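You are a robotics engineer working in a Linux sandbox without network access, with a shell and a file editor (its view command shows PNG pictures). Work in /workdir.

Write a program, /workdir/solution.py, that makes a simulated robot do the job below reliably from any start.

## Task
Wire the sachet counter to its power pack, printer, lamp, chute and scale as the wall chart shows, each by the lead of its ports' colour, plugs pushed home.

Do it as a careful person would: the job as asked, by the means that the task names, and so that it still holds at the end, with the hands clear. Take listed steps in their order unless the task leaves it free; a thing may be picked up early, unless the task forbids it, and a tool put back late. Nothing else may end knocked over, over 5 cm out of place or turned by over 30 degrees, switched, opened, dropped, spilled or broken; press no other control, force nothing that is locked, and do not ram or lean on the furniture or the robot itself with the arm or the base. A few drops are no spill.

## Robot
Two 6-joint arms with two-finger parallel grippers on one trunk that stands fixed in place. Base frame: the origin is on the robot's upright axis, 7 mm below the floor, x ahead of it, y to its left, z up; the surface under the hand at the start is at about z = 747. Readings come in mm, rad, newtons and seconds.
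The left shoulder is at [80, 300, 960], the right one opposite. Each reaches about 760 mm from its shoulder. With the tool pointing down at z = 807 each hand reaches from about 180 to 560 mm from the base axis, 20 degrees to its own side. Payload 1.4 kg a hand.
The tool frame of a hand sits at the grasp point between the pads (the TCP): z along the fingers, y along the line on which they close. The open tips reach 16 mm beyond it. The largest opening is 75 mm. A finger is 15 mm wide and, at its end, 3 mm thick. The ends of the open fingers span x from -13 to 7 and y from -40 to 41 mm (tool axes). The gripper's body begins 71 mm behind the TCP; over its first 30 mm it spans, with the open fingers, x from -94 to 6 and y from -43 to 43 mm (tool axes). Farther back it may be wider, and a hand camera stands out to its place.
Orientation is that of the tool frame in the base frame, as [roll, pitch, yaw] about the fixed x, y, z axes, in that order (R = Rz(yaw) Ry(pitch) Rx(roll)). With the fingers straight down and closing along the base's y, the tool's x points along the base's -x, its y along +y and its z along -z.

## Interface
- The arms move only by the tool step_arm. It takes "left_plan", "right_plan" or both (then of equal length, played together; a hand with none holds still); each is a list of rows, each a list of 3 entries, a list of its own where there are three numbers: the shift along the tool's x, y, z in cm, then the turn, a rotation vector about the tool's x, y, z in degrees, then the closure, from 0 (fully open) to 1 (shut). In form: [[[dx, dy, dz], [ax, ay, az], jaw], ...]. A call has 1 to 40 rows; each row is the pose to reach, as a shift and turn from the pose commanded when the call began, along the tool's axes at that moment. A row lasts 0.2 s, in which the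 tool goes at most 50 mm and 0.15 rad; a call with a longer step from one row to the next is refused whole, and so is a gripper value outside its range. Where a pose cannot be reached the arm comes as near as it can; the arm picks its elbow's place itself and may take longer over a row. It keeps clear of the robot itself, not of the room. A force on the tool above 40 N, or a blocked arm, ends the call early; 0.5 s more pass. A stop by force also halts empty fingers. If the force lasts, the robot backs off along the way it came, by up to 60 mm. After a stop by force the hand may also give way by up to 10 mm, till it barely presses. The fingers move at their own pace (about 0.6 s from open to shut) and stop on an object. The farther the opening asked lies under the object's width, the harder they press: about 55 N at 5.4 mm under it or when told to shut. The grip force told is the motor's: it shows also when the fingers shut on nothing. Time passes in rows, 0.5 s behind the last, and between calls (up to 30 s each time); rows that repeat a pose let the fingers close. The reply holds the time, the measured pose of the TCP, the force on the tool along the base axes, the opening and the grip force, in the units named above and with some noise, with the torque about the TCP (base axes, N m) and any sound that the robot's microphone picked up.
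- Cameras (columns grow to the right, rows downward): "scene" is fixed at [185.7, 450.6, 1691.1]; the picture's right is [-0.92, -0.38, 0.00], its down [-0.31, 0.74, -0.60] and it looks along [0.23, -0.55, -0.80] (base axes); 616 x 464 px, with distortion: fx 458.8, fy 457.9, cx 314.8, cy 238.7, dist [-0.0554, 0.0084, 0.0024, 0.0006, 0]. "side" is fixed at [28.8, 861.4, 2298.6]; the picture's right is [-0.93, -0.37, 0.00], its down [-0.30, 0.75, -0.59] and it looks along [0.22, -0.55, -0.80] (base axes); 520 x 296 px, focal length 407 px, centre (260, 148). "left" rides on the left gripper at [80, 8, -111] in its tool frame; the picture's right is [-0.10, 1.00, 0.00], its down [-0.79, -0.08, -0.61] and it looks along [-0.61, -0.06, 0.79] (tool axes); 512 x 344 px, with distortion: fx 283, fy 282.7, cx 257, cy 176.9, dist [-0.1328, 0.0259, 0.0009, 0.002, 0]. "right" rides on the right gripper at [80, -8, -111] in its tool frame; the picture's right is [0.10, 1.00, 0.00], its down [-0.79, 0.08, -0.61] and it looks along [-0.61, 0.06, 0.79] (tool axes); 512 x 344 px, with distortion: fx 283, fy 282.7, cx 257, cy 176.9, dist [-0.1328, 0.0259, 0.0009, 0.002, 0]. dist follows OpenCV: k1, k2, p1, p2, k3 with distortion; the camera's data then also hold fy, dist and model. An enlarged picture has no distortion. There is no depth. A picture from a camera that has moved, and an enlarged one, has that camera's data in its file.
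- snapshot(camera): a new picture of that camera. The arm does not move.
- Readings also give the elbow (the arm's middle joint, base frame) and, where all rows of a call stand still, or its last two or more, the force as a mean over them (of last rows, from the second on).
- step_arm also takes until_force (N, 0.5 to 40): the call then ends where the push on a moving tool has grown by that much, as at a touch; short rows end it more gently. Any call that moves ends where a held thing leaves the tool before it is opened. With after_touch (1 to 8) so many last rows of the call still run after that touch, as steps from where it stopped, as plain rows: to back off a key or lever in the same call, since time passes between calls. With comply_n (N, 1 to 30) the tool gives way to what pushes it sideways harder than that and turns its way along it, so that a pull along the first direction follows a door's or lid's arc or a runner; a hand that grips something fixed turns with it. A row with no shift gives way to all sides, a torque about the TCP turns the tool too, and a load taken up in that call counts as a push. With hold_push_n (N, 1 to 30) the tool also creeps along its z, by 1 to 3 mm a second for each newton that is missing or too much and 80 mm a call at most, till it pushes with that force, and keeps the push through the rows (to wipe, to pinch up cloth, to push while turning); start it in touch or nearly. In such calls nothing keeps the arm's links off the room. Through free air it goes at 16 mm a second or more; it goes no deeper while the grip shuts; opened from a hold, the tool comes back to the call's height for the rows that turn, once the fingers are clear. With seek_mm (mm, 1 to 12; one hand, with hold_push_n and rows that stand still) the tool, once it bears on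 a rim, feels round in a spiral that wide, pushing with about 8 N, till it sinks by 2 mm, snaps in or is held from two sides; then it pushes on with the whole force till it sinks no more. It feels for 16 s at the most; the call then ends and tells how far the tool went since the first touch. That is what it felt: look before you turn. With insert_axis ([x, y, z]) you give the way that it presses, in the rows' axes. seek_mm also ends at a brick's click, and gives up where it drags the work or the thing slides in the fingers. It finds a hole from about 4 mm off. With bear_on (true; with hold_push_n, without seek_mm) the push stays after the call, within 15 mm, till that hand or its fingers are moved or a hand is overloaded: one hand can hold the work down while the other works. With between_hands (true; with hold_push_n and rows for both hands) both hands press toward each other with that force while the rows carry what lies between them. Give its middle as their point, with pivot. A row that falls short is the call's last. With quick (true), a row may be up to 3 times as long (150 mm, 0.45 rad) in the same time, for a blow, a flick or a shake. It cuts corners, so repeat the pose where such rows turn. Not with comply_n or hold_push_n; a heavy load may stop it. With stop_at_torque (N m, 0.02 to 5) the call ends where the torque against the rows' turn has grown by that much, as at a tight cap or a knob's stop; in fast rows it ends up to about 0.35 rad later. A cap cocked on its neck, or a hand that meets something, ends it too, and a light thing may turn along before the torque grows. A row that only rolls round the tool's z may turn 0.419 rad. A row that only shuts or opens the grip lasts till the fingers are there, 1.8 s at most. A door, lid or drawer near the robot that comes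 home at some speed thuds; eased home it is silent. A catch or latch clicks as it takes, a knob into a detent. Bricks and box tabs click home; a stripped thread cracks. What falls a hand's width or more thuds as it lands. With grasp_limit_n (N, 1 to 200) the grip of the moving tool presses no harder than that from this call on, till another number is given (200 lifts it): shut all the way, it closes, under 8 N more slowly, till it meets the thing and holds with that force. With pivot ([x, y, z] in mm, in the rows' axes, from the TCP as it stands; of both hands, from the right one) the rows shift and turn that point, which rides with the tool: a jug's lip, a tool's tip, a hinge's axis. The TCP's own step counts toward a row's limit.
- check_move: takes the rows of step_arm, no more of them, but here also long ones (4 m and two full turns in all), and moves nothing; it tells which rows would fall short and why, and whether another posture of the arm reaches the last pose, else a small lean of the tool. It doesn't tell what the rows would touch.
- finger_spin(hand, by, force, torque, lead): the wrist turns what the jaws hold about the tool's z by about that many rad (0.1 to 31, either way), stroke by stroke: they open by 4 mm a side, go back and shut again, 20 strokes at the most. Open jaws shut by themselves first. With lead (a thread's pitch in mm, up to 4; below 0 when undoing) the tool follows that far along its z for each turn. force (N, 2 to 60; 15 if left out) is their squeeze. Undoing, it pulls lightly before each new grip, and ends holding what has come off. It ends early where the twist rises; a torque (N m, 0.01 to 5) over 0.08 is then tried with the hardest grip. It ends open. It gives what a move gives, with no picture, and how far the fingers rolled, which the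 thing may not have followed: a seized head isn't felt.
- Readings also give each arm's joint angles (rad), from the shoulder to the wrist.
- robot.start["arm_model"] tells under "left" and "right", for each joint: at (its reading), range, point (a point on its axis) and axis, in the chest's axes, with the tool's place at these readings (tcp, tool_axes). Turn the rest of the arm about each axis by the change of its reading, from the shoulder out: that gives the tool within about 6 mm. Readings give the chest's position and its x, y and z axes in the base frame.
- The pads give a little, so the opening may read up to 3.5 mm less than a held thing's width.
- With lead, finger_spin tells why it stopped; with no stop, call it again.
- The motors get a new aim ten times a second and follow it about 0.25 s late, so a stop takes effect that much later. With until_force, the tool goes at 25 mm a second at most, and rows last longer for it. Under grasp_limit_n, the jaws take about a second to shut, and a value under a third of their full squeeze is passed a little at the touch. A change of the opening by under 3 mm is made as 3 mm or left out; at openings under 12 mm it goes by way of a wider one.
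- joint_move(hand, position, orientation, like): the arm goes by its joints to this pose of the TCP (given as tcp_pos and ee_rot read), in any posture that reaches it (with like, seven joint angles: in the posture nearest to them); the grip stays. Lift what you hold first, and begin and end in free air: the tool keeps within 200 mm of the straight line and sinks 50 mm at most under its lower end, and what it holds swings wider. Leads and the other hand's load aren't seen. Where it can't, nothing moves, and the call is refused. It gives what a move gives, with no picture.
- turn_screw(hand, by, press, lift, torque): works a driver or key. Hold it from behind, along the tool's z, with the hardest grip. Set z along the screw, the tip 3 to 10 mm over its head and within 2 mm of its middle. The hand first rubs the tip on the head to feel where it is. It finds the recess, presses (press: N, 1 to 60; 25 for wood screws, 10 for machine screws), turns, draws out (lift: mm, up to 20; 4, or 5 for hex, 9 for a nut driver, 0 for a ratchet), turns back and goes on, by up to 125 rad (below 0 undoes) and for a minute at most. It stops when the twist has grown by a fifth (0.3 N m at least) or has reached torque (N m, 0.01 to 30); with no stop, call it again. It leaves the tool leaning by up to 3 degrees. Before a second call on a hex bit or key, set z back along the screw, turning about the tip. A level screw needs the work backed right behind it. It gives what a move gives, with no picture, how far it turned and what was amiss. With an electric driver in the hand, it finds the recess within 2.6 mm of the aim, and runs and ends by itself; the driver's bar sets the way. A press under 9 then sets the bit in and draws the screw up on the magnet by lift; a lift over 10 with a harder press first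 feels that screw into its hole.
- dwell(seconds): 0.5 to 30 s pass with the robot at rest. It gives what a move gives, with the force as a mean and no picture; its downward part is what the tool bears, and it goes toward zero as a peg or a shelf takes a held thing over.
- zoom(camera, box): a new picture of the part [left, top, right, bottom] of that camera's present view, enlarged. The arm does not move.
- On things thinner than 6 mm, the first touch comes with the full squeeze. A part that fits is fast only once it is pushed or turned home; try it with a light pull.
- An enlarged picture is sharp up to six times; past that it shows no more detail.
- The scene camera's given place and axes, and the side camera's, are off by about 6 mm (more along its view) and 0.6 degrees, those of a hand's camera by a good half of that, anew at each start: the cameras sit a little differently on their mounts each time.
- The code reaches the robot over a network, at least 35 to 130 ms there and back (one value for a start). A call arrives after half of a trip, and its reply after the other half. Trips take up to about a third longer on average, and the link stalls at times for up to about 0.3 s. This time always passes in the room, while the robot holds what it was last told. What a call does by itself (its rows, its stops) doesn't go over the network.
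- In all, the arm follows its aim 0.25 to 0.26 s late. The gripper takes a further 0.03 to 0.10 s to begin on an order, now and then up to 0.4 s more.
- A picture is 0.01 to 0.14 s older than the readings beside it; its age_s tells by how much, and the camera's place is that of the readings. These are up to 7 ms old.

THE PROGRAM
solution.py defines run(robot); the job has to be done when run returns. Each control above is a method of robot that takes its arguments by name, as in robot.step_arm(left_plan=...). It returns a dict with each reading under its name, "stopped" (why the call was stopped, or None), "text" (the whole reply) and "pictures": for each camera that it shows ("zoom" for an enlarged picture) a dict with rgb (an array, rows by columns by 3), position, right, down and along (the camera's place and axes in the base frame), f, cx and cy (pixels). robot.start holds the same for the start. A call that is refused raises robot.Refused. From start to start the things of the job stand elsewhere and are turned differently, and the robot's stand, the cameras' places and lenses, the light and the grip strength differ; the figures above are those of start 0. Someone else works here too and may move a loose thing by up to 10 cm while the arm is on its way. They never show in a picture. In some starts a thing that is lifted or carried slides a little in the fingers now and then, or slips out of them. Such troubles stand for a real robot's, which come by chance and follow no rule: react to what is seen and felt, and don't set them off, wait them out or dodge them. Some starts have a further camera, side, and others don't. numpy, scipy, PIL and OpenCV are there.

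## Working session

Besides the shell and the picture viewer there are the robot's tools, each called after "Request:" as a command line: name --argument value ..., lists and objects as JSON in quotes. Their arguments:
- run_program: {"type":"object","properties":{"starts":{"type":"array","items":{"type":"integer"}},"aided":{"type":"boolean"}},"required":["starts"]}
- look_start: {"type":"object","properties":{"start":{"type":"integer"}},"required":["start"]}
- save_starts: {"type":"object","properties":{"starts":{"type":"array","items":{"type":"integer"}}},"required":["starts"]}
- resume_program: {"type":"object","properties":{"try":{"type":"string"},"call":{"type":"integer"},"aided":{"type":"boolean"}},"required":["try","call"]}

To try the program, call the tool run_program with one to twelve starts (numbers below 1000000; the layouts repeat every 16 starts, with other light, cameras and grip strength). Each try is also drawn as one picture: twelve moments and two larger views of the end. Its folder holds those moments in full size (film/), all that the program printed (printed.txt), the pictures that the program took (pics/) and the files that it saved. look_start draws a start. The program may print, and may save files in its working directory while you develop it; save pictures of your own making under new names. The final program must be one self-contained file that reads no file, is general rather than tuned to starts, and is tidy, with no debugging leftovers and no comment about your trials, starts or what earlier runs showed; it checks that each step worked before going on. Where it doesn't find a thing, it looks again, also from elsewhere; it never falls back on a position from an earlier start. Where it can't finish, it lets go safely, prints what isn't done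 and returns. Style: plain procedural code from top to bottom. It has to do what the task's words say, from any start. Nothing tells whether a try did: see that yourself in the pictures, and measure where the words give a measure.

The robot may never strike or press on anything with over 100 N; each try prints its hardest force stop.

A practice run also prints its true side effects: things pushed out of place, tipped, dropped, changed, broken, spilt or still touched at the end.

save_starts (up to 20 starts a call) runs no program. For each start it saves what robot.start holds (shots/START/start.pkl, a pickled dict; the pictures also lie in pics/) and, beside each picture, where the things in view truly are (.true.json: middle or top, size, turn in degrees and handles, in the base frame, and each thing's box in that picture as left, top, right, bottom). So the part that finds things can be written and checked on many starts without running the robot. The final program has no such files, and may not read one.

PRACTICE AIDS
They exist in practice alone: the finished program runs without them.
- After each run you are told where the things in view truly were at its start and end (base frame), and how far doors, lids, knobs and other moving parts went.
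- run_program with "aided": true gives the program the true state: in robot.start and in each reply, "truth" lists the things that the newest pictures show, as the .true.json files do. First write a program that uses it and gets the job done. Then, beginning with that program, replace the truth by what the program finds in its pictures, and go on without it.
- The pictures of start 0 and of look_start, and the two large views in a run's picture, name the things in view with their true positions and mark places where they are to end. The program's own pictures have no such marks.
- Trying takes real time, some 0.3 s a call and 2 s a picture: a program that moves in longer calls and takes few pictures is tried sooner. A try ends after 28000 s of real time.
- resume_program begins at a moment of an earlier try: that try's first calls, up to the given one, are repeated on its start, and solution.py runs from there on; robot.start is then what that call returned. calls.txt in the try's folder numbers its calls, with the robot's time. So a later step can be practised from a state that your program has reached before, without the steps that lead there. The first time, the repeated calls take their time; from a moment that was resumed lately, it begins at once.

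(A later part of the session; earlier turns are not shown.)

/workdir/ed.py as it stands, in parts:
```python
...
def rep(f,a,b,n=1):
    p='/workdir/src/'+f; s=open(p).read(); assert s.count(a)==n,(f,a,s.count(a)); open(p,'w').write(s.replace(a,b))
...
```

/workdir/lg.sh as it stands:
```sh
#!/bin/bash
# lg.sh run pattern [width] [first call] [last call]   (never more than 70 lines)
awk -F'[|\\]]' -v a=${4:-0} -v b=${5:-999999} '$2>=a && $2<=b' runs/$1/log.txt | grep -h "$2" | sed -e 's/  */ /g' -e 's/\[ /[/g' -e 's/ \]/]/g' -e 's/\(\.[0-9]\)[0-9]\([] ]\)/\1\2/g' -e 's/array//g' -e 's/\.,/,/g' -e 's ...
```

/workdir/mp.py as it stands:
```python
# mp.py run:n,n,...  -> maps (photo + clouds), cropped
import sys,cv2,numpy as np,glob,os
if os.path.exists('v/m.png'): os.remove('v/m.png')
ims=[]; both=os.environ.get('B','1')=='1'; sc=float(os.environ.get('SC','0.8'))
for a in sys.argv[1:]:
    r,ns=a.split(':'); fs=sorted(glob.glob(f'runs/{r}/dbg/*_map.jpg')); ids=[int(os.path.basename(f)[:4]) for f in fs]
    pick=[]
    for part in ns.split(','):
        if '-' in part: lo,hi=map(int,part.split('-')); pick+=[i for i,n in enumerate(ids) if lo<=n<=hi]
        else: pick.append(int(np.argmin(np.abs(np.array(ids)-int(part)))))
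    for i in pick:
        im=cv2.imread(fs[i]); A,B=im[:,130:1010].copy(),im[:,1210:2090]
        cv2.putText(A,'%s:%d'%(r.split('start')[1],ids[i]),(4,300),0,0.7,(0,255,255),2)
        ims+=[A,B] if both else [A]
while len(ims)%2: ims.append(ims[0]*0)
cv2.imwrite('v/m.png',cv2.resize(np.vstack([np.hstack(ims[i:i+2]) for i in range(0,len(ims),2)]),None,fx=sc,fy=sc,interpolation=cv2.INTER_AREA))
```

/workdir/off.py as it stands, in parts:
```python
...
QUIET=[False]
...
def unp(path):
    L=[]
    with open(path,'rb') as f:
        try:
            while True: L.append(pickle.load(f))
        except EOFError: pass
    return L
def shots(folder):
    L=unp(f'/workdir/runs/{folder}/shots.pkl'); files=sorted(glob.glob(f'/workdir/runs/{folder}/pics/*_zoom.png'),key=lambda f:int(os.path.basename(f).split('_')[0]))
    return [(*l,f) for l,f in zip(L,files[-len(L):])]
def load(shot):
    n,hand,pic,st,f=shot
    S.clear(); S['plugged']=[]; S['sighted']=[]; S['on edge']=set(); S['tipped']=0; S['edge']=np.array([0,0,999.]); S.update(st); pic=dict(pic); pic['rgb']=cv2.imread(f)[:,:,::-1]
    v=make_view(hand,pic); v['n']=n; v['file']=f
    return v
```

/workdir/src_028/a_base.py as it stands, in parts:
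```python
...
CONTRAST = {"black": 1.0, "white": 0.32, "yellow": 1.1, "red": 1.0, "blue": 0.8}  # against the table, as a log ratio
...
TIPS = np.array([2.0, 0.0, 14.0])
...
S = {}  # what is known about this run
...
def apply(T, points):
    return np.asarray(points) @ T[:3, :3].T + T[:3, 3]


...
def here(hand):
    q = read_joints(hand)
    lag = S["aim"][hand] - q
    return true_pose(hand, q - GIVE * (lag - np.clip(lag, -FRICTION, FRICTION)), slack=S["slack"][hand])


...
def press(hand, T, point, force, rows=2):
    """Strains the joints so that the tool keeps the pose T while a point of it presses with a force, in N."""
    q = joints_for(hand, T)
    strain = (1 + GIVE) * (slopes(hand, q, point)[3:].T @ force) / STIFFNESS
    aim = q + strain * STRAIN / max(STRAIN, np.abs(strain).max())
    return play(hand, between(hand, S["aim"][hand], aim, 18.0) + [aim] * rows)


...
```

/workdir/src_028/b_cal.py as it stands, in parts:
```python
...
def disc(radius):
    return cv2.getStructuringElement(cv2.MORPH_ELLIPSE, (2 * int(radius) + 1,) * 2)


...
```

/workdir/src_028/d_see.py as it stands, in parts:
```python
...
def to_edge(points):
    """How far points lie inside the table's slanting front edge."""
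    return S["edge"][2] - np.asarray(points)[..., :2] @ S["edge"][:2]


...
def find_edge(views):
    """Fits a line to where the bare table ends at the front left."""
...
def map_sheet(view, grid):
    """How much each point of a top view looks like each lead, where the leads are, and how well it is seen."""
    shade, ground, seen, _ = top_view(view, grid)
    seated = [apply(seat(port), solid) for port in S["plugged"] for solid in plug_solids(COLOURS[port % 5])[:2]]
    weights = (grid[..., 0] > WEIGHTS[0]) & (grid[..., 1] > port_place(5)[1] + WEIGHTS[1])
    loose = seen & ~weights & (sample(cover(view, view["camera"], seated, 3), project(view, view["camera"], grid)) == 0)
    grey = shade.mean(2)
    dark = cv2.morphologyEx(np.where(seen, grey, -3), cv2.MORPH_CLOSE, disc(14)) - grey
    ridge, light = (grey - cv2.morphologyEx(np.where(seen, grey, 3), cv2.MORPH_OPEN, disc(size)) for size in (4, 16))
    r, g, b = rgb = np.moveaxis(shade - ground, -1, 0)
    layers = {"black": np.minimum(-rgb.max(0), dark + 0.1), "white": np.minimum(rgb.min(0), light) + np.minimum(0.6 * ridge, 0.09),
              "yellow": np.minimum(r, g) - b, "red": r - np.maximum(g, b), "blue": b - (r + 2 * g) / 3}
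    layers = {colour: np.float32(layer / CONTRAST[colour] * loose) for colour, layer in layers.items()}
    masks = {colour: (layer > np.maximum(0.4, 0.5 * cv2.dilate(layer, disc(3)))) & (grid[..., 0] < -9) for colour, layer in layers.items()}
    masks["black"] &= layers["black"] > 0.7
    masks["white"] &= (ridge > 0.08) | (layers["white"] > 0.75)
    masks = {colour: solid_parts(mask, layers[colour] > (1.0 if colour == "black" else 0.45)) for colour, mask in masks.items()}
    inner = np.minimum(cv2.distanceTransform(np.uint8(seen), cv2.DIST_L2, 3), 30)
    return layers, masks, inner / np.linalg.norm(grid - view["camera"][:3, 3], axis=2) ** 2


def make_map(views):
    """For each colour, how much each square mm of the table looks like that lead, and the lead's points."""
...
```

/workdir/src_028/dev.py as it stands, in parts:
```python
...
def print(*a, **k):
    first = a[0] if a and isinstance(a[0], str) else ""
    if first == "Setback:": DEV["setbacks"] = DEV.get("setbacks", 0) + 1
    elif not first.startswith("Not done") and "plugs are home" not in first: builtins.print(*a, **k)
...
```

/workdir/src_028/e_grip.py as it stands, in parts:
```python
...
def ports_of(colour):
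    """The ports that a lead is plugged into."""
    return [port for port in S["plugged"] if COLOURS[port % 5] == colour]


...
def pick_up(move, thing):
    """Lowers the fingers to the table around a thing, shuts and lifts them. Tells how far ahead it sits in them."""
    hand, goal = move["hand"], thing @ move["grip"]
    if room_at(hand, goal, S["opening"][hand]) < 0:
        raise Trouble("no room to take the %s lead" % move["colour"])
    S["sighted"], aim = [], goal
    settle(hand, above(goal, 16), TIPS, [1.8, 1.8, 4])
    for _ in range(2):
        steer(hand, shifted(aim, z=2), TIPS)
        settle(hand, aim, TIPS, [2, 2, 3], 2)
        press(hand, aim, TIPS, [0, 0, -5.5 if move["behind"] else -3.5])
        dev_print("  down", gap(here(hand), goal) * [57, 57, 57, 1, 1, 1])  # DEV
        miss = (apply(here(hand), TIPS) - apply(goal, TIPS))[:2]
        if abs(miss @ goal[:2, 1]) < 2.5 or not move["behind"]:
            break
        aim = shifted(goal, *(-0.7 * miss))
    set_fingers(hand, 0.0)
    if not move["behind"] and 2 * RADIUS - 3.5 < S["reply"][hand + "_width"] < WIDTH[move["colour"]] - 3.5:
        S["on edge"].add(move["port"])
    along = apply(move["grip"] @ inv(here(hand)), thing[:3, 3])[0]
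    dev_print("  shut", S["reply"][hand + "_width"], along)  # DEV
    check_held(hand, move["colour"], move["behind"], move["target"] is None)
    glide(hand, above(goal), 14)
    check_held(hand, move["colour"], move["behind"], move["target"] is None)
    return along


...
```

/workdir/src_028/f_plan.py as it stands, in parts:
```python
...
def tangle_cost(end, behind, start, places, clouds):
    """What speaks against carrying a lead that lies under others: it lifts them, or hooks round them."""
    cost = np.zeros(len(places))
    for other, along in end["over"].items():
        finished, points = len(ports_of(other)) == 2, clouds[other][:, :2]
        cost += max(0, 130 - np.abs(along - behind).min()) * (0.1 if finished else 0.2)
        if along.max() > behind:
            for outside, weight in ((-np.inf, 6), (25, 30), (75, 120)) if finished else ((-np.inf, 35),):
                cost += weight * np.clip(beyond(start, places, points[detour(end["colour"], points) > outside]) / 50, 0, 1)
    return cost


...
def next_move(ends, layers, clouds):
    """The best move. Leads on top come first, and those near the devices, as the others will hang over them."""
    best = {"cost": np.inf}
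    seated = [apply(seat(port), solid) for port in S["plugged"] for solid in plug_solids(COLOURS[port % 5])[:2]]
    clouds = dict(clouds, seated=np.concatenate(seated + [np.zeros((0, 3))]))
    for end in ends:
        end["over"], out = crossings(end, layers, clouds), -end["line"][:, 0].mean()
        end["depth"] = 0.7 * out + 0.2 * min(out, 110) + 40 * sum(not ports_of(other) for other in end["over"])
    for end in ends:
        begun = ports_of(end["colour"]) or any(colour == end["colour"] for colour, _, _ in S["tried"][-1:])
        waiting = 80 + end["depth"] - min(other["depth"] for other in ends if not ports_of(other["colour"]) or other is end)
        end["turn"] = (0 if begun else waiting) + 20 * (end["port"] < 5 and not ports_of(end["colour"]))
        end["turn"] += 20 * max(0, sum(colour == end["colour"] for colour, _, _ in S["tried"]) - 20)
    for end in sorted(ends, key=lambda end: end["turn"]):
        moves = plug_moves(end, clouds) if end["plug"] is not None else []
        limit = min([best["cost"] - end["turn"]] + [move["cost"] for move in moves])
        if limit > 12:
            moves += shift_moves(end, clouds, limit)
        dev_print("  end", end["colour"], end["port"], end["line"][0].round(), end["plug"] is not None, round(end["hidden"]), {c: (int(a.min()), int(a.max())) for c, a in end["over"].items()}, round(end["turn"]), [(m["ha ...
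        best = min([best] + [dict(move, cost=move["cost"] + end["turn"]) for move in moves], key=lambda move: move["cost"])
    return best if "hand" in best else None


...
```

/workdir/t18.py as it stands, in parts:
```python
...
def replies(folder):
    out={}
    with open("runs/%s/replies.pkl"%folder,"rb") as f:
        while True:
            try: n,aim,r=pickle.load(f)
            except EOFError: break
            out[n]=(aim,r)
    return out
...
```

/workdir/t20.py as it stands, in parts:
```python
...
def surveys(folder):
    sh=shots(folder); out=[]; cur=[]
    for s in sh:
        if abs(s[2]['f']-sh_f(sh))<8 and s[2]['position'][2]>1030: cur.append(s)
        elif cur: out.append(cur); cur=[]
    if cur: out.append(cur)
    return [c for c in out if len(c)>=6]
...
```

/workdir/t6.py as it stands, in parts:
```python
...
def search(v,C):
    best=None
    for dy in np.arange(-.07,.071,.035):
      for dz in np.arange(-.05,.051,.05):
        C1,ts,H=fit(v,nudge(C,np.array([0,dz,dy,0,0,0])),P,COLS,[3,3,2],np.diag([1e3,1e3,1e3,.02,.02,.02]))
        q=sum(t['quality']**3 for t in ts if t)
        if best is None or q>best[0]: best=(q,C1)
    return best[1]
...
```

View /workdir/v/m.png

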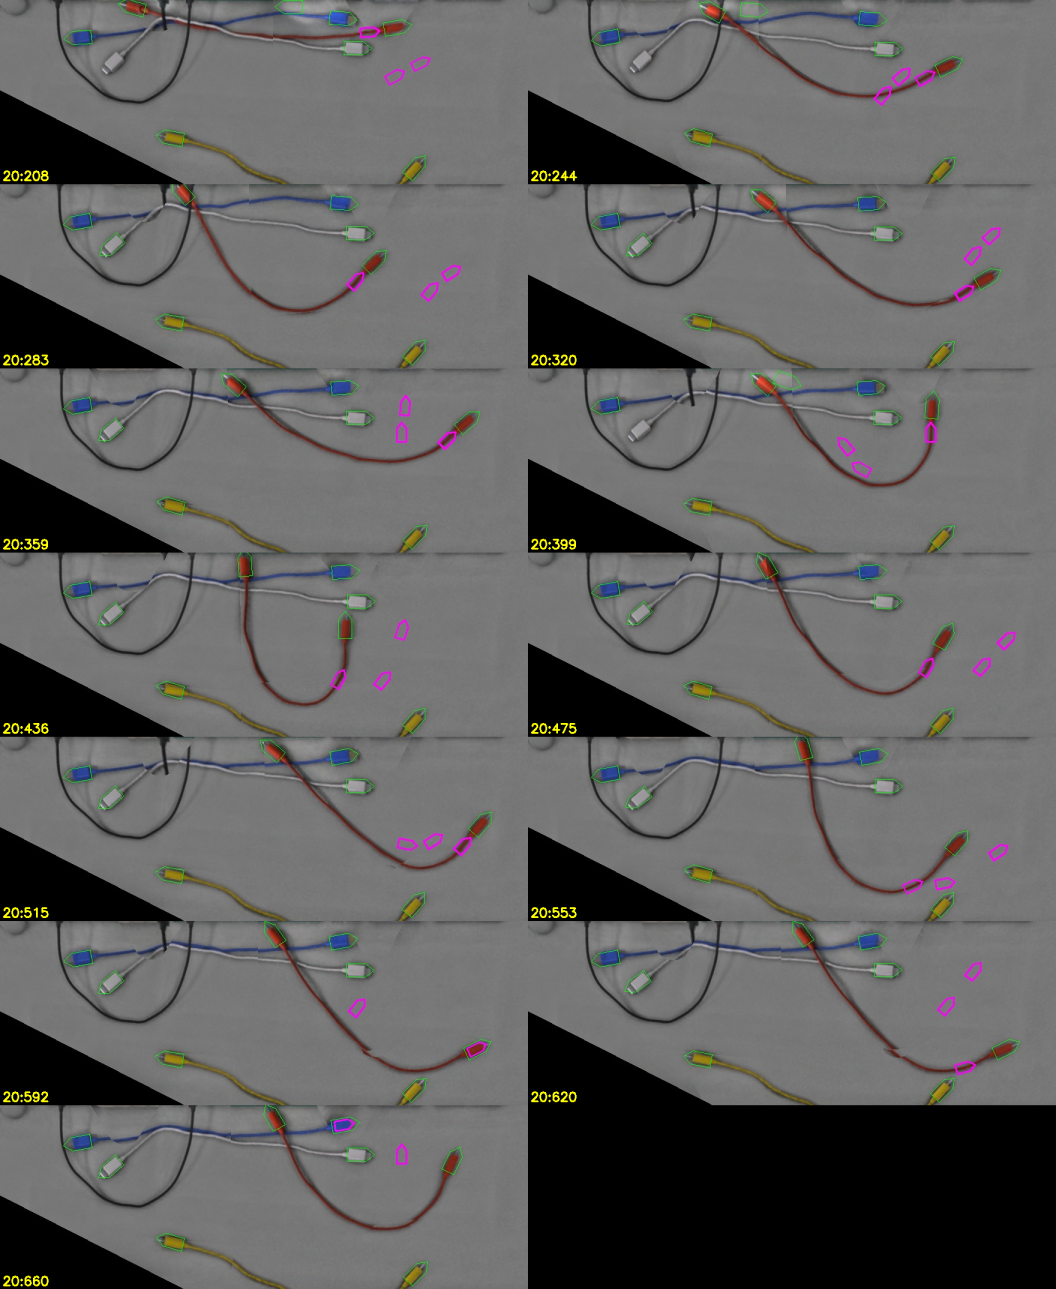

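```bash
cd /workdir && B=1 SC=0.7 python3 mp.py 028_start20:208,399,660,1412; ./lg.sh 028_start20 "  end\|  plug" 170 399 399; cat off.py t43.py
```

```text
[399] plug white [-86. -183.] -90 0.94
[399] plug white [-23. -18.] -110 0.89
[399] plug white [-104. 223.] 125 0.86
[399] plug white [-13. 2.] 60 0.75
[399] plug white [-23. 43.] -15 0.64
[399] plug yellow [-234. 121.] 80 0.94
[399] plug yellow [-287. -280.] -45 0.93
[399] plug yellow [-305. -51.] -110 0.58
[399] plug red [-71. -264.] -5 0.97
[399] plug red [-31. 15.] 50 0.95
[399] plug red [-47. -5.] -120 0.6
[399] plug red [-63. -20.] -130 0.55
[399] plug blue [-66. 274.] 100 0.9
[399] plug blue [-36. -156.] -85 0.89
[399] end red 8 [-71. -264.] True 0 {'black': (399, 400)} 0 [('r', 45.0, False, 39)]
[399] end red 3 [-31. 15.] True 0 {'black': (40, 41)} 20 []
[399] end white 6 [-24. -18.] True 0 {'black': (30, 39), 'blue': (16, 27)} 80 []
[399] end white 1 [-86. -183.] True 0 {'black': (161, 170), 'blue': (173, 184)} 100 [('l', 0, True, 203), ('r', 0, True, 205)]
[399] end blue 9 [-38. -154.] True 0 {'black': (136, 262), 'white': (259, 310), 'yellow': (150, 158), 'red': (147, 162)} 140 []
[399] end blue 4 [-66. 274.] True 0 {'black': (173, 299), 'white': (125, 176), 'yellow': (277, 285), 'red': (273, 288)} 160 []
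[399] end yellow 7 [-288. -278.] True 0 {} 200 []
[399] end yellow 2 [-234. 121.] True 0 {} 220 [('r', 0, True, 56), ('r', 0, True, 59)]
# offline helpers
import glob,pickle,sys,os
os.environ["OMP_NUM_THREADS"]=os.environ["OPENBLAS_NUM_THREADS"]="1"
if os.path.exists("/workdir/v/m.png"): os.remove("/workdir/v/m.png")
for f in sorted(glob.glob('/workdir/src/[a-g]_*.py'))+['/workdir/src/dev.py']: exec(open(f).read())
from mont import mont
QUIET=[False]
def dev_print(*a):
    if not QUIET[0]: print(*[round(float(x),2) if isinstance(x,(float,np.floating)) else x for x in a])
def dev_save(*a): pass
def unp(path):
    L=[]
    with open(path,'rb') as f:
        try:
            while True: L.append(pickle.load(f))
        except EOFError: pass
    return L
def shots(folder):
    L=unp(f'/workdir/runs/{folder}/shots.pkl'); files=sorted(glob.glob(f'/workdir/runs/{folder}/pics/*_zoom.png'),key=lambda f:int(os.path.basename(f).split('_')[0]))
    return [(*l,f) for l,f in zip(L,files[-len(L):])]
def load(shot):
    n,hand,pic,st,f=shot
    S.clear(); S['plugged']=[]; S['sighted']=[]; S['on edge']=set(); S['tipped']=0; S['edge']=np.array([0,0,999.]); S.update(st); pic=dict(pic); pic['rgb']=cv2.imread(f)[:,:,::-1]
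    v=make_view(hand,pic); v['n']=n; v['file']=f
    return v
# cache ends and clouds of all surveys of the given runs
from t20 import *
import re
QUIET[0]=True
for folder in sys.argv[1:]:
    if os.path.exists(f'cache/{folder}.pkl'): continue
    moves={}; last=None
    for l in open(f'runs/{folder}/log.txt'):
        m=re.match(r'\[[\d.]+\|(\d+)\] MOVE (\w+) (\w+) (\d) behind ([\d.]+) (.*) grip',l)
        if m:
            v=np.array(re.findall(r'-?\d+\.',m[6]),float).reshape(-1,3); last=moves[int(m[1])]=dict(hand=m[2],colour=m[3],port=int(m[4]),behind=float(m[5]),thing=v[0],target=v[1] if len(v)>1 else None,ok=True)
        elif 'TROUBLE' in l and last and 'no lead' not in l: last['ok']=False
    out=[]; keep=None
    for sv in surveys(folder):
        views=[load(s) for s in sv]
        if keep is None: find_edge(views); plan_spots(); keep={k:S[k] for k in ("edge","spots","handy")}
        S.update(keep); L,C=make_map(views); raw=dict(C); ends=[e for c in COLOURS for e in loose_ends(c,L,C)]
        for e in ends: e['over']=crossings(e,L,C)
        out.append(dict(n=sv[-1][0],S=dict(S),ends=ends,clouds=C,move=moves.get(sv[-1][0])))
    pickle.dump(out,open(f'cache/{folder}.pkl','wb'))
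```

View /workdir/v/m.png

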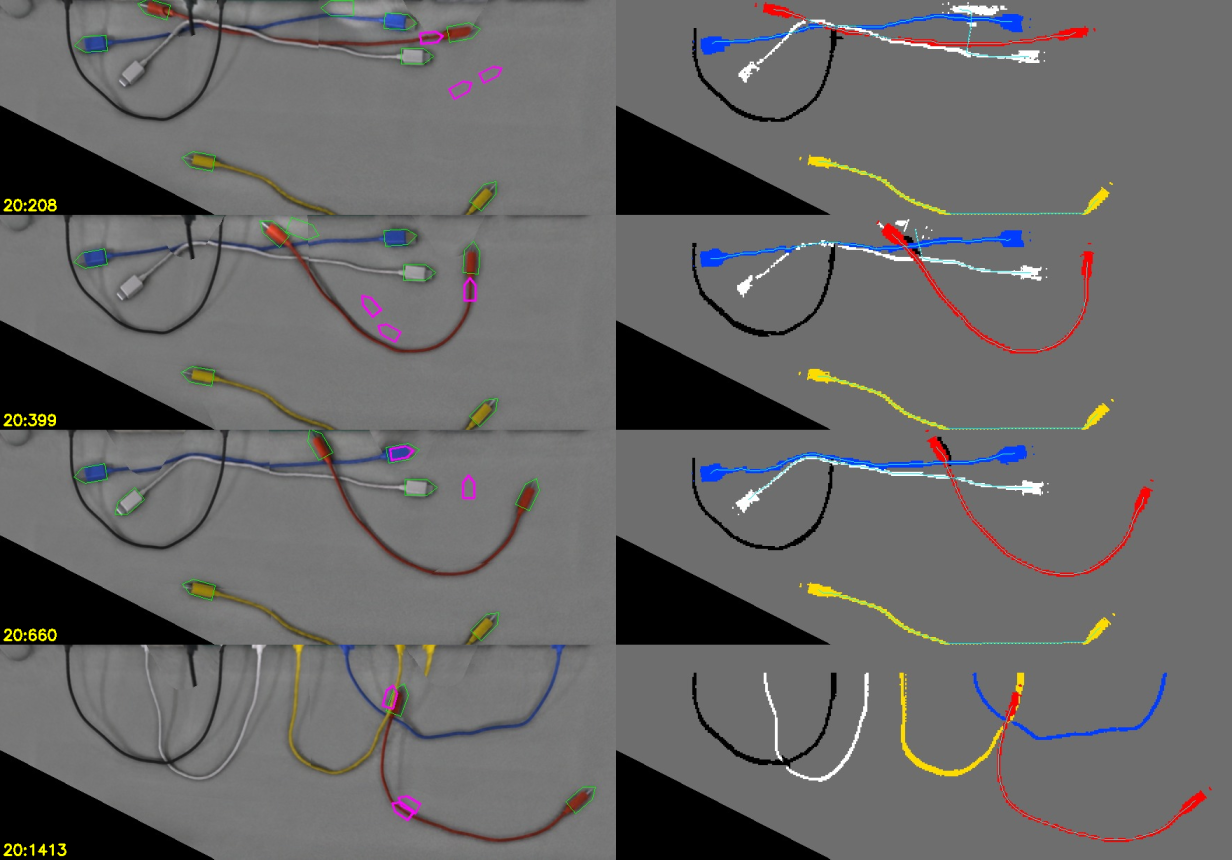

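```bash
cd /workdir && cat t20.py | head -30; cat > t50.py <<'E'
# colour separation on the first survey of each run
from t20 import *
QUIET[0]=True
seen=set()
for folder in sorted([os.path.basename(f) for f in glob.glob('runs/02[2348]_*')],reverse=True):
    if folder[4:] in seen: continue
    seen.add(folder[4:])
    sv=surveys(folder)[0]; views=[load(s) for s in sv]; find_edge(views); L,C=make_map(views)
    names=['black','yellow','red','blue']; A=np.array([L[c] for c in names]); out=[]
    chroma=A[1:].max(0)
    for i,c in enumerate(names):
        m=(A[i]>0.6)&(A[i]>=chroma) if i else (A[0]>0.9)&(chroma<0.35)
        m=cv2.erode(np.uint8(m),disc(2))>0
        out.append(c[:3]+' '+' '.join('%4.1f'%np.median(a[m]) for a in A) if m.any() else c[:3]+' -')
    print(folder[9:].rjust(3),' | '.join(out))
E
python3 t50.py
```

```text
from off import *
import time
def surveys(folder):
    sh=shots(folder); out=[]; cur=[]
    for s in sh:
        if abs(s[2]['f']-sh_f(sh))<8 and s[2]['position'][2]>1030: cur.append(s)
        elif cur: out.append(cur); cur=[]
    if cur: out.append(cur)
    return [c for c in out if len(c)>=6]
def sh_f(sh):
    fs=[round(s[2]['f']) for s in sh if s[2]['position'][2]>1030 and s[0]>60]
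    return max(set(fs),key=fs.count)
if __name__=="__main__":
  ims=[]
  for folder in sys.argv[1:]:
    for k,sv in enumerate(surveys(folder)):
        views=[load(s) for s in sv]; t=time.time()
        QUIET[0]=k>0
        find_edge(views); t1=time.time(); QUIET[0]=True
        L,C=make_map(views); t2=time.time()
        plugs={c:find_plugs(L,c) for c in COLOURS}
        lines=[trace(C[c],plugs[c][0][:2,3] if plugs[c] else trace(C[c])[-1]) for c in COLOURS]
        print(folder,k,[len(plugs[c]) for c in COLOURS],[5*len(l) for l in lines],[len(C[c]) for c in COLOURS],round(t1-t,1),round(t2-t1,1),round(time.time()-t2,1))
    ims.append(np.hstack(dev_map_image(views,C,sum(plugs.values(),[]),lines)))
  cv2.imwrite('v/m.png',cv2.resize(np.vstack(ims)[:,:,::-1],None,fx=0.85,fy=0.85,interpolation=cv2.INTER_AREA))
 75 bla  1.1  0.0  0.0  0.1 | yel  0.0  1.5  0.2  0.0 | red  0.0  0.0  1.2  0.0 | blu  0.0  0.0  0.0  1.1
 59 bla  1.3  0.0  0.0  0.0 | yel  0.0  1.4  0.2  0.0 | red  0.0  0.1  1.1  0.0 | blu  0.0  0.0  0.0  1.1
 41 bla  1.1  0.0  0.0  0.1 | yel  0.0  1.0  0.2  0.0 | red  0.0  0.0  0.9  0.0 | blu  0.0  0.0  0.0  1.0
 37 bla  1.1  0.0  0.0  0.1 | yel  0.0  1.0  0.3  0.0 | red  0.0  0.0  0.9  0.0 | blu  0.0  0.0  0.0  1.0
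 31 bla  1.1  0.0  0.0  0.0 | yel  0.0  1.2  0.2  0.0 | red  0.0  0.1  1.0  0.0 | blu  0.0  0.0  0.0  1.0
 28 bla  1.2  0.0  0.0  0.1 | yel  0.0  1.1  0.2  0.0 | red  0.0  0.1  1.1  0.0 | blu  0.0  0.0  0.0  1.0
 26 bla  1.2  0.0  0.0  0.1 | yel  0.0  1.0  0.2  0.0 | red  0.0  0.0  1.0  0.0 | blu  0.0  0.0  0.0  0.9
 24 bla  1.2  0.0  0.0  0.0 | yel  0.0  0.9  0.2  0.0 | red  0.0  0.0  0.8  0.0 | blu  0.0  0.0  0.0  0.9
 23 bla  1.1  0.0  0.0  0.0 | yel  0.0  1.2  0.2  0.0 | red  0.0  0.0  1.1  0.0 | blu  0.0  0.0  0.0  1.0
 22 bla  1.2  0.0  0.0  0.0 | yel  0.0  1.3  0.2  0.0 | red  0.0  0.2  1.2  0.0 | blu  0.0  0.0  0.0  1.1
 20 bla  1.3  0.0  0.0  0.0 | yel  0.0  1.8  0.2  0.0 | red  0.0  0.4  1.1  0.0 | blu  0.0  0.0  0.0  1.2
 17 bla  1.1  0.0  0.0  0.0 | yel  0.0  1.7  0.2  0.0 | red  0.0  0.2  1.2  0.0 | blu  0.0  0.0  0.0  1.2
 43 bla  1.3  0.0  0.0  0.0 | yel  0.0  1.2  0.2  0.0 | red  0.0  0.1  1.0  0.0 | blu  0.0  0.0  0.0  1.0
 30 bla  1.2  0.0  0.0  0.0 | yel  0.0  1.3  0.2  0.0 | red  0.0  0.1  0.9  0.0 | blu  0.0  0.0  0.0  1.0
  3 bla  1.1  0.0  0.0  0.1 | yel  0.0  1.2  0.2  0.0 | red  0.0  0.0  1.1  0.0 | blu  0.0  0.0  0.0  1.1
 29 bla  1.0  0.0  0.0  0.1 | yel  0.0  1.3  0.2  0.0 | red  0.0  0.2  0.9  0.0 | blu  0.0  0.0  0.0  1.1
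 25 bla  1.0  0.0  0.0  0.1 | yel  0.0  1.1  0.2  0.0 | red  0.0  0.1  1.0  0.0 | blu  0.0  0.0  0.0  1.0
  2 bla  1.2  0.0  0.0  0.1 | yel  0.0  1.2  0.2  0.0 | red  0.0  0.0  1.0  0.0 | blu  0.0  0.0  0.0  1.0
 19 bla  1.0  0.0  0.0  0.1 | yel  0.0  1.4  0.2  0.0 | red  0.0  0.0  1.1  0.0 | blu  0.0  0.0  0.0  1.1
 18 bla  1.1  0.0  0.0  0.1 | yel  0.0  1.3  0.2  0.0 | red  0.0  0.0  1.0  0.0 | blu  0.0  0.0  0.0  1.1
 15 bla  1.1  0.0  0.0  0.0 | yel  0.0  1.0  0.2  0.0 | red  0.0  0.0  0.9  0.0 | blu  0.0  0.0  0.0  1.0
 14 bla  1.2  0.0  0.0  0.0 | yel  0.0  1.5  0.2  0.0 | red  0.0  0.1  1.0  0.0 | blu  0.0  0.0  0.0  1.1
 12 bla  1.1  0.0  0.0  0.1 | yel  0.0  1.1  0.1  0.0 | red  0.0  0.2  1.0  0.0 | blu  0.0  0.0  0.0  1.0
  0 bla  1.1  0.0  0.0  0.0 | yel  0.0  1.1  0.2  0.0 | red  0.0  0.1  1.0  0.0 | blu  0.0  0.0  0.0  1.0
  9 bla  1.2  0.0  0.0  0.1 | yel  0.0  1.3  0.2  0.0 | red  0.0  0.1  1.0  0.0 | blu  0.0  0.0  0.0  1.1
  8 bla  1.2  0.0  0.0  0.1 | yel  0.0  1.6  0.2  0.0 | red  0.0  0.1  1.1  0.0 | blu  0.0  0.0  0.0  1.2
  7 bla  1.2  0.0  0.0  0.1 | yel  0.0  1.2  0.2  0.0 | red  0.0  0.0  1.1  0.0 | blu  0.0  0.0  0.0  1.1
  6 bla  1.2  0.0  0.0  0.0 | yel  0.0  1.3  0.2  0.0 | red  0.0  0.1  1.1  0.0 | blu  0.0  0.0  0.0  1.1
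  5 bla  1.1  0.0  0.0  0.0 | yel  0.0  1.7  0.2  0.0 | red  0.0  0.3  1.2  0.0 | blu  0.0  0.0  0.0  1.1
  4 bla  1.2  0.0  0.0  0.0 | yel  0.0  1.2  0.3  0.0 | red  0.0  0.0  1.0  0.0 | blu  0.0  0.0  0.0  1.1
 13 bla  1.1  0.0  0.0  0.1 | yel  0.0  1.1  0.3  0.0 | red  0.0  0.0  0.9  0.0 | blu  0.0  0.0  0.0  1.0
 11 bla  1.3  0.0  0.0  0.0 | yel  0.0  1.6  0.3  0.0 | red  0.0  0.0  1.1  0.0 | blu  0.0  0.0  0.0  1.1
 10 bla  1.1  0.0  0.0  0.1 | yel  0.0  1.4  0.2  0.0 | red  0.0  0.0  1.1  0.0 | blu  0.0  0.0  0.0  1.1
  1 bla  1.2  0.0  0.0  0.1 | yel  0.0  1.3  0.2  0.0 | red  0.0  0.0  1.1  0.0 | blu  0.0  0.0  0.0  1.1
```

```bash
cd /workdir && cat > t51.py <<'E'
# rolled grasps: how the hand moves while the fingers shut
from off import *
import re
for f in sorted(glob.glob('runs/%s/log.txt'%sys.argv[1])):
    folder=f.split('/')[1]; R=None; key=None
    for l in open(f):
        if 'MOVE' in l:
            m=re.search(r'MOVE (\w+) (\w+) \d behind ([\d.]+) \[array\(\[ *(\S+),.*grip \[(.*)\]',l); g=[float(x) for x in m[5].split()]; key=(m[1],m[2],float(m[3]),float(m[4]),abs(g[0]),abs(g[1])) if abs(g[1])>0.15 and '), array' in l else None
        elif ' down ' in l: down=[float(x) for x in re.search(r'down \[(.*)\]',l)[1].split()]
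        elif ' shut ' in l and key:
            n=int(re.match(r'\[[\d.]+\|(\d+)',l)[1])
            if R is None: R={r[0]:r for r in unp(f'runs/{folder}/replies.pkl')}; st=unp(f'runs/{folder}/shots.pkl')[-1][3]
            S.clear(); S.update(st); P=[]
            for k in (n-2,n-1,n):
                k=max(x for x in R if x<=k); S['aim'],S['reply']=R[k][1:]; P.append(apply(here(key[0]),TIPS))
            print(folder[1:3],folder[9:],key[0][0],key[1][:3],*[round(x,1) for x in key[2:]],'dz %.1f'%down[5],'press',(P[1]-P[0]).round(1),'shut',(P[2]-P[1]).round(1),'w',l.split()[2])
E
python3 t51.py '02[348]_*' | sort -k8,8 -k5,5n | cut -c1-110
```

```text
23 1 l blu 0.0 -58.0 0.0 0.2 dz -0.2 press [-1.1  0.2 -1.4] shut [-1.2  0.   0.5] w 16.3
23 10 r red 0.0 -97.0 0.0 0.2 dz 1.0 press [-0.6  0.9 -0.7] shut [-0.7 -0.3 -0.8] w 11.5
23 12 l red 0.0 -53.0 0.0 0.2 dz 0.1 press [-1.8 -0.5 -2.6] shut [-1.6  0.8 -1.5] w 11.8
23 4 l whi 0.0 -106.0 0.0 0.2 dz 2.1 press [-0.3 -0.5 -0.5] shut [-0.2  0.  -0. ] w 16.5
23 8 r red 0.0 -72.0 0.0 0.2 dz 1.0 press [-1.1  0.4 -0.9] shut [-1.2  0.4 -0.5] w 11.7
24 12 l whi 0.0 -90.0 0.0 0.2 dz 1.2 press [-0.8 -0.8 -0.4] shut [-0.2 -0.5 -0. ] w 16.3
24 19 l whi 0.0 -94.0 0.0 0.2 dz 1.3 press [-0.6 -0.6 -0. ] shut [-0.6 -0.5 -0.1] w 16.5
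24 3 l whi 0.0 -95.0 0.0 0.2 dz 1.2 press [-1.3 -0.7 -1.1] shut [ 0.3 -0.2 -0.2] w 16.3
28 17 r blu 0.0 -89.0 0.0 0.2 dz -0.2 press [-0.7 -0.5 -0.4] shut [-1.1  0.4  0. ] w 17.6
28 28 l red 0.0 -51.0 0.0 0.2 dz 0.3 press [-2.4 -2.4 -0.8] shut [-0.6 -0.3 -0.2] w 11.7
28 28 l whi 0.0 -88.0 0.0 0.2 dz 1.0 press [-1.1 -1.2 -0.3] shut [-0.3  0.2 -0.8] w 16.5
23 12 r red 45.0 -77.0 0.0 0.2 dz 0.5 press [-0.8  0.4 -0.7] shut [-3.1  0.2 -1.6] w 2.2
23 8 l whi 45.0 -54.0 0.0 0.2 dz 1.1 press [-1.  -1.6 -0.3] shut [-3.7  1.8 -1.8] w 2.4
24 12 r red 45.0 -77.0 0.0 0.2 dz 0.7 press [-0.2  0.3 -0.3] shut [-3.7 -0.1 -1.8] w 1.9
28 20 r red 45.0 -58.0 0.0 0.2 dz -0.3 press [-1.9  0.4 -1.8] shut [-2.1  0.2 -1. ] w 2.1
28 24 l whi 45.0 -51.0 0.0 0.2 dz 0.6 press [-0.9 -0.8 -0.5] shut [-1.5  0.8 -1.5] w 2.6
28 28 r red 45.0 -77.0 0.0 0.2 dz -0.1 press [-0.4 -0.7 -0.4] shut [-1.8 -0.3 -1.1] w 2.2
23 12 l whi 60.0 -87.0 0.0 0.2 dz 0.9 press [-0.3 -0.2 -0.7] shut [-2.3  0.3 -1.3] w 2.2
24 2 l bla 75.0 -70.0 0.0 0.2 dz -0.1 press [-1.7  0.  -2.2] shut [-1.  -0.2 -0.8] w 3.0
24 12 r blu 135.0 -162.0 0.0 0.2 dz 1.6 press [-0.3 -1.  -0.2] shut [-3.8 -0.4 -1.4] w 2.2
28 23 l red 135.0 -57.0 0.0 0.2 dz 0.7 press [ 0.9 -2.2 -0.7] shut [ 1.1 -0.2 -0.6] w 3.1
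28 59 r blu 150.0 -90.0 0.0 0.2 dz -0.2 press [-0.2 -2.7 -1.8] shut [-2.7 -0.8 -0.6] w 2.3
28 75 r blu 165.0 -76.0 0.0 0.2 dz 0.0 press [-0.2  0.2 -0.7] shut [-3.  -0.8 -1.3] w 1.1
24 43 r blu 180.0 -95.0 0.0 0.2 dz 0.4 press [-1.4  1.7 -0.9] shut [-1.3 -0.9 -1.3] w 1.9
23 13 r blu 225.0 -118.0 0.0 0.2 dz 0.4 press [-0.8 -0.3 -1.4] shut [-4.9 -1.6 -1.6] w 0.1
23 13 r blu 225.0 -119.0 0.0 0.2 dz 0.4 press [ 0.1 -2.1 -0.7] shut [-6.5 -1.9 -1.4] w 0.1
24 14 r yel 225.0 -152.0 0.0 0.2 dz 1.0 press [ 1.1  0.2 -0.7] shut [ 0.9 -0.1 -1.3] w 1.7
23 13 r blu 300.0 -105.0 0.0 0.2 dz 0.5 press [-0.2 -0.9 -0.2] shut [-4.5 -1.9 -1.3] w 1.7
23 7 r blu 300.0 -92.0 0.0 0.2 dz 0.1 press [-0.3 -1.1 -1.1] shut [-4.2 -1.1 -1.5] w 1.6
23 13 r blu 315.0 -91.0 0.0 0.2 dz 0.8 press [-1.1  0.3 -0.3] shut [ 3.  -0.1  0.9] w 0.0
23 0 l red 0.0 -44.0 0.0 0.4 dz -0.2 press [-1.4 -0.4 -1.6] shut [-0.7 -0.8 -0.7] w 11.8
23 0 r bla 0.0 -199.0 0.0 0.4 dz 1.5 press [ 0.9  0.5 -0.4] shut [ 0.8  0.  -1.5] w 11.8
23 0 r blu 0.0 -95.0 0.3 0.4 dz 1.7 press [-0.   0.  -0.1] shut [ 0.1 -0.4  0.2] w 17.7
23 0 r red 0.0 -24.0 0.0 0.4 dz 1.6 press [-0.3 -0.8 -0.3] shut [-1.7 -0.3 -1. ] w 12.0
23 1 l bla 0.0 -160.0 0.0 0.4 dz 1.4 press [ 0.4 -0.9 -0.2] shut [ 1.1 -0.5 -1.6] w 11.6
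23 10 l whi 0.0 -36.0 0.0 0.4 dz -0.1 press [-1.  -0.1 -0.5] shut [-0.1  0.1  0.1] w 17.8
23 11 r red 0.0 -211.0 0.0 0.4 dz 3.0 press [-0.4  0.6 -0.4] shut [-0.5 -1.  -0.6] w 11.4
23 11 r red 0.0 -39.0 0.0 0.4 dz -1.6 press [-3.3  0.2 -2.3] shut [-0.5  0.  -0.3] w 11.4
23 11 r red 0.0 -64.0 0.3 0.4 dz -0.3 press [-1.3  1.3 -0.5] shut [-0.  -0.1  0. ] w 11.2
23 12 r whi 0.0 -126.0 0.3 0.4 dz 2.4 press [-3.7 -2.  -0.6] shut [-1.1 -2.3 -2.1] w 11.8
23 13 l red 0.0 -45.0 0.0 0.4 dz 0.5 press [-0.4  0.7 -0.8] shut [-2.2  1.1 -1.4] w 11.8
23 4 r blu 0.0 -35.0 0.3 0.4 dz 0.2 press [-2.6 -1.  -1.4] shut [-1.3 -0.9 -0.4] w 16.2
23 4 r red 0.0 -47.0 0.0 0.4 dz 0.2 press [ 0.  -1.2 -0.8] shut [-0.5  1.  -0.8] w 11.4
23 5 r blu 0.0 -208.0 0.0 0.4 dz 3.2 press [ 0.4 -1.1 -0.8] shut [ 1.6 -0.   0.3] w 17.5
23 6 l blu 0.0 -197.0 0.0 0.4 dz 2.2 press [ 0.  -0.7  0.3] shut [-0.9 -0.3  1.5] w 16.8
23 6 r red 0.0 -62.0 0.0 0.4 dz -1.8 press [-3.3 -0.5 -0.6] shut [ 0.4 -0.6  0.3] w 11.6
23 7 l red 0.0 -33.0 0.0 0.4 dz -1.3 press [-2.7 -0.9 -3.2] shut [-2.2  0.9 -1.3] w 11.6
23 8 r blu 0.0 -124.0 0.0 0.4 dz 1.9 press [-0.6 -0.8 -0.5] shut [-0.   0.5 -0. ] w 17.7
23 8 r blu 0.0 -196.0 0.3 0.4 dz 2.6 press [-0.1 -0.8 -0.5] shut [-1.4 -0.9 -1.2] w 18.0
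23 9 l red 0.0 -103.0 0.3 0.4 dz 1.1 press [-0.2  0.6 -0.9] shut [-1.7  1.3 -1.1] w 11.2
23 9 l whi 0.0 -55.0 0.3 0.4 dz 0.1 press [-1.8 -0.9 -1.8] shut [-0.2 -0.1  0.9] w 15.8
23 9 r blu 0.0 -39.0 0.3 0.4 dz -1.6 press [-4.1  0.4 -1.6] shut [4.2 0.9 4.2] w 15.5
23 9 r blu 0.0 -74.0 0.3 0.4 dz 2.1 press [-0.6  0.3  0.5] shut [ 0.8 -0.   0.7] w 15.8
24 0 l red 0.0 -52.0 0.0 0.4 dz 0.5 press [-3.7 -0.6 -1.3] shut [-0.3  0.5 -1. ] w 11.6
24 0 r bla 0.0 -198.0 0.0 0.4 dz 1.9 press [ 0.5  0.1 -0.1] shut [ 0.9  1.  -0.9] w 12.0
24 0 r red 0.0 -25.0 0.0 0.4 dz 1.5 press [-0.5 -0.6 -0.5] shut [-1.9 -0.7 -0.4] w 12.0
24 12 r blu 0.0 -77.0 0.3 0.4 dz 0.7 press [-2.   1.5 -1. ] shut [ 1.7 -0.2  2.4] w 15.7
24 14 l blu 0.0 -205.0 0.0 0.4 dz 4.2 press [-0.8 -0.2  0. ] shut [0.6 0.1 0.8] w 17.4
24 15 l bla 0.0 -176.0 0.0 0.4 dz 3.3 press [-0.4 -0.3 -0.5] shut [-1.2 -0.1 -1.2] w 11.4
24 15 r red 0.0 -51.0 0.0 0.4 dz 0.2 press [-1.4 -0.2 -1.8] shut [-0.2  0.   0. ] w 11.4
24 18 l whi 0.0 -39.0 0.0 0.4 dz 0.3 press [-1.1  0.7 -0.9] shut [-1.2  0.7 -0.4] w 17.9
24 18 r blu 0.0 -103.0 0.0 0.4 dz 1.7 press [-0.7  1.3 -0.4] shut [-0.4 -0.1  0.4] w 17.5
24 18 r red 0.0 -59.0 0.0 0.4 dz 0.3 press [-0.5  0.5 -0.8] shut [-2.  -0.6 -1.4] w 11.4
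24 19 r blu 0.0 -200.0 0.0 0.4 dz 1.0 press [ 2.3 -0.3 -0.9] shut [-2.2 -0.1  1.8] w 17.2
24 2 l whi 0.0 -40.0 0.3 0.4 dz 0.5 press [-0.3  1.3 -1.3] shut [ 2.1 -1.   3. ] w 15.9
24 2 r red 0.0 -59.0 0.0 0.4 dz 0.5 press [-1.8 -0.3 -1.4] shut [-0.9 -0.4 -0.4] w 11.5
24 25 l whi 0.0 -52.0 0.0 0.4 dz 0.7 press [-0.3 -0.2 -0.6] shut [-0.7  0.2 -0.6] w 18.6
24 25 r blu 0.0 -38.0 0.3 0.4 dz -2.3 press [-4.5 -0.5 -3.1] shut [2.9 1.2 3. ] w 17.1
24 25 r blu 0.0 -75.0 0.3 0.4 dz 1.3 press [-0.7  0.8  0.3] shut [ 0.1 -0.3  0.7] w 17.7
24 29 l red 0.0 -46.0 0.3 0.4 dz 0.9 press [-0.6 -0.9 -0.6] shut [-0.5 -0.1 -0.4] w 11.2
24 3 l red 0.0 -46.0 0.3 0.4 dz 0.3 press [-0.5 -0.3 -0.5] shut [-1.3  0.2 -1. ] w 11.6
24 3 r blu 0.0 -196.0 0.0 0.4 dz 0.3 press [ 2.4 -0.3 -1.3] shut [1.3 0.1 1.1] w 16.7
24 3 r red 0.0 -213.0 0.0 0.4 dz 1.9 press [-0.2  0.4 -0.1] shut [-0.3  0.1 -0.3] w 11.6
24 43 l blu 0.0 -79.0 0.0 0.4 dz 0.3 press [-1.1  0.5 -1. ] shut [-1.   2.2 -1.6] w 12.1
24 43 r red 0.0 -38.0 0.0 0.4 dz -1.2 press [-2.4 -1.6 -3.8] shut [-0.9  0.7 -0.4] w 11.5
28 17 l red 0.0 -79.0 0.0 0.4 dz 1.0 press [-3.1 -0.4 -0.2] shut [ 0.3  0.  -1. ] w 12.0
28 17 r red 0.0 -32.0 0.0 0.4 dz -0.6 press [-3.6  0.1 -2.9] shut [-0.  -0.   0.1] w 11.8
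28 20 r blu 0.0 -37.0 0.3 0.4 dz 0.1 press [-1.3 -0.2 -0.2] shut [3.4 1.2 3.6] w 15.8
28 22 r red 0.0 -62.0 0.0 0.4 dz -2.2 press [-3.3 -0.1 -4.7] shut [-1.5  0.5 -0.3] w 11.6
28 24 l red 0.0 -33.0 0.0 0.4 dz 0.0 press [-2.4 -1.4 -0.6] shut [-0.9  1.6 -1.5] w 11.6
28 24 r whi 0.0 -46.0 0.0 0.4 dz -0.8 press [-2.5 -1.2 -3.5] shut [-0.6  0.1 -0.5] w 12.2
28 26 l whi 0.0 -34.0 0.0 0.4 dz -0.0 press [-2.   0.2 -0.3] shut [1.  0.2 1.7] w 16.2
28 31 l bla 0.0 -175.0 0.0 0.4 dz 3.4 press [-1.3 -0.4 -0.2] shut [-0.2  0.4 -1.5] w 11.7
28 31 r red 0.0 -52.0 0.0 0.4 dz -0.0 press [-0.6 -0.9 -0.5] shut [-0.9 -0.2 -0.6] w 12.0
28 37 r bla 0.0 -238.0 0.0 0.4 dz 3.8 press [-0.9  0.4 -0.4] shut [-0.3  0.2 -0. ] w 11.5
28 41 l bla 0.0 -234.0 0.0 0.4 dz 2.1 press [ 1.4  0.4 -0.5] shut [ 1.2 -1.7 -0.9] w 12.0
28 41 l whi 0.0 -50.0 0.0 0.4 dz 0.9 press [-1.8 -1.4 -0.6] shut [ 7.4 -0.9  5.2] w 17.1
28 41 l yel 0.0 -205.0 0.0 0.4 dz 3.2 press [-0.5  0.7 -0.2] shut [-4.   1.1 -2.5] w 12.0
28 41 r blu 0.0 -38.0 0.3 0.4 dz -2.1 press [-5.8 -1.  -4.3] shut [0.  0.2 0.3] w 18.0
28 41 r blu 0.0 -74.0 0.3 0.4 dz 1.5 press [-2.2  1.3 -0. ] shut [-0.9 -0.8  0.2] w 17.7
28 59 l whi 0.0 -111.0 0.0 0.4 dz 2.1 press [-1.4 -1.7  0.3] shut [ 4.1 -0.7  4.4] w 16.0
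28 59 l whi 0.0 -123.0 0.0 0.4 dz 2.4 press [-1.6 -1.  -0.4] shut [-1.5  0.6  2.4] w 16.4
28 59 r red 0.0 -39.0 0.0 0.4 dz -0.9 press [-4.2 -0.2 -1.9] shut [-2.2  1.  -0.8] w 0.0
28 75 l whi 0.0 -168.0 0.0 0.4 dz 2.6 press [-0.4 -0.4  0.1] shut [-0.6 -0.1  0. ] w 17.6
28 75 r bla 0.0 -177.0 0.0 0.4 dz 2.4 press [-0.2  0.1 -0.3] shut [-0.3 -0.5 -2.1] w 11.5
28 75 r red 0.0 -38.0 0.0 0.4 dz -1.2 press [-3.4 -0.4 -2.3] shut [-0.3  0.2 -0.1] w 11.5
23 11 r red 45.0 -52.0 0.3 0.4 dz -0.4 press [-1.1  1.  -0.4] shut [-2.   0.7 -1.5] w 2.0
23 7 r red 45.0 -35.0 0.0 0.4 dz -0.4 press [-1.  -0.1 -0.9] shut [-2.4 -0.2 -1.5] w 2.4
24 0 r yel 45.0 -230.0 0.3 0.4 dz 2.3 press [ 1.  -0.6 -0.4] shut [ 3.2  1.2 -2.3] w 2.5
24 19 r red 45.0 -20.0 0.0 0.4 dz -0.4 press [-0.8  0.6 -0.5] shut [-3.  -1.2 -1.8] w 2.6
28 59 l red 45.0 -22.0 0.0 0.4 dz 0.4 press [-1.4 -0.7 -0.6] shut [-1.2  0.3 -1.4] w 2.1
28 59 r red 45.0 -24.0 0.3 0.4 dz -1.1 press [-0.7  2.2 -0.1] shut [-1.6 -0.5 -1.5] w 0.0
23 5 l blu 60.0 -58.0 0.3 0.4 dz 0.5 press [-2.2  0.7 -1. ] shut [-2.3  0.9 -1.4] w 0.0
24 0 r red 75.0 -42.0 0.0 0.4 dz 1.3 press [-0.8  0.8 -0.6] shut [-4.2  0.3 -3. ] w 0.0
24 19 r red 75.0 -29.0 0.0 0.4 dz 0.3 press [-1.3  1.7  0.3] shut [-3.6 -0.7 -3.4] w 0.0
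24 3 r red 75.0 -29.0 0.0 0.4 dz -0.3 press [-3.3 -0.6 -2.6] shut [-5.   0.  -3.1] w 0.0
28 59 l red 75.0 -30.0 0.0 0.4 dz 0.8 press [-1.1 -0.8  0. ] shut [-3.8  2.4 -3.1] w 0.0
28 59 r red 75.0 -29.0 0.0 0.4 dz -0.6 press [-3.2  0.3 -2.6] shut [1.3 0.5 0.1] w 0.0
24 12 l blu 90.0 -140.0 0.3 0.4 dz 1.1 press [-2.1 -0.6 -0.4] shut [-0.2  2.3 -1.2] w 0.0
24 3 r red 90.0 -177.0 0.3 0.4 dz 0.6 press [-0.2  0.6  0.1] shut [-1.2 -1.1 -2.5] w 1.7
23 5 l blu 105.0 -70.0 0.0 0.4 dz 0.6 press [-1.6 -0.2 -0.2] shut [-0.7  0.8 -1.4] w 2.3
24 0 l whi 105.0 -139.0 0.3 0.4 dz 2.4 press [-1.2 -0.7  0.2] shut [-1.9  0.9 -1.5] w 0.0
24 19 r red 105.0 -80.0 0.3 0.4 dz 0.9 press [-0.3  0.3  0.2] shut [ 0.  -1.3 -0.7] w 0.0
28 26 r red 120.0 -153.0 0.0 0.4 dz 2.8 press [-0.6 -0.2 -0.7] shut [-2.4  0.2 -2.3] w 2.5
28 59 r red 120.0 -34.0 0.0 0.4 dz -0.5 press [-3.8  1.5 -1.7] shut [-3.6 -0.3 -3.2] w 0.0
28 59 r red 135.0 -30.0 0.0 0.4 dz -0.4 press [-1.2  1.9 -0.9] shut [-0.1  0.7 -1.3] w 0.0
28 20 r blu 180.0 -101.0 0.0 0.4 dz 0.7 press [-1.6  2.1 -0.4] shut [-3.7 -0.1 -3. ] w 0.0
28 59 l red 180.0 -30.0 0.3 0.4 dz 0.5 press [-1.2  1.2 -3.2] shut [-4.2  1.2 -3.1] w 0.0
23 5 r whi 195.0 -129.0 0.3 0.4 dz 2.4 press [-1.   0.6 -0. ] shut [-2.1 -2.1 -2.6] w 2.3
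28 59 l red 225.0 -30.0 0.3 0.4 dz 0.7 press [-1.5 -0.3  0.4] shut [-3.5  3.5 -3.1] w 0.0
28 24 r blu 255.0 -127.0 0.0 0.4 dz 0.1 press [-1.7  1.7 -0.5] shut [-0.1 -0.5 -0.9] w 1.7
23 11 r blu 285.0 -89.0 0.0 0.4 dz -0.3 press [-0.5 -0.9 -0.4] shut [-3.6 -0.6 -2.6] w 1.5
```

```bash
cd /workdir && cat res.sh; python3 - <<'E'
from ed import *
rep('d_see.py','''    masks["black"] &= layers["black"] > 0.7
''','''    masks["black"] &= layers["black"] > 0.7
''')
rep('d_see.py','''    layers = {colour: np.float32(layer / CONTRAST[colour] * loose) for colour, layer in layers.items()}
''','''    redder = layers["red"] > layers["yellow"]
    layers.update(red=layers["red"] * redder, yellow=layers["yellow"] * ~redder)
    layers = {colour: np.float32(layer / CONTRAST[colour] * loose) for colour, layer in layers.items()}
''')
rep('f_plan.py','''20 * max(0, sum(colour == end["colour"] for colour, _, _ in S["tried"]) - 20)''','''10 * max(0, sum(colour == end["colour"] for colour, _, _ in S["tried"]) - 36)''')
rep('f_plan.py','''        if along.max() > behind:
''','''        cost += 3 * max(0, 60 - to_edge(points).min()) * (not ports_of(other))
        if along.max() > behind:
''')
rep('e_grip.py','''        press(hand, aim, TIPS, [0, 0, -5.5 if move["behind"] else -3.5])
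''','''        press(hand, aim, TIPS, [*(S.get("lat", 12) * goal[:2, 1] * goal[2, 1]), -5.5 if move["behind"] else -3.5])
''')
E
```

```text
#!/bin/bash
# res.sh folder n moves "python statements": build a solution that resumes
cat src/[a-f]_*.py src/dev.py > solution.py
cat >> solution.py <<F
def run(robot):
    dev_resume(robot, "$1", $2)
    $4
    for _ in range($3):
        if len(S["plugged"]) < 10: attempt(do_next_move)
    dev_end([])
F
```

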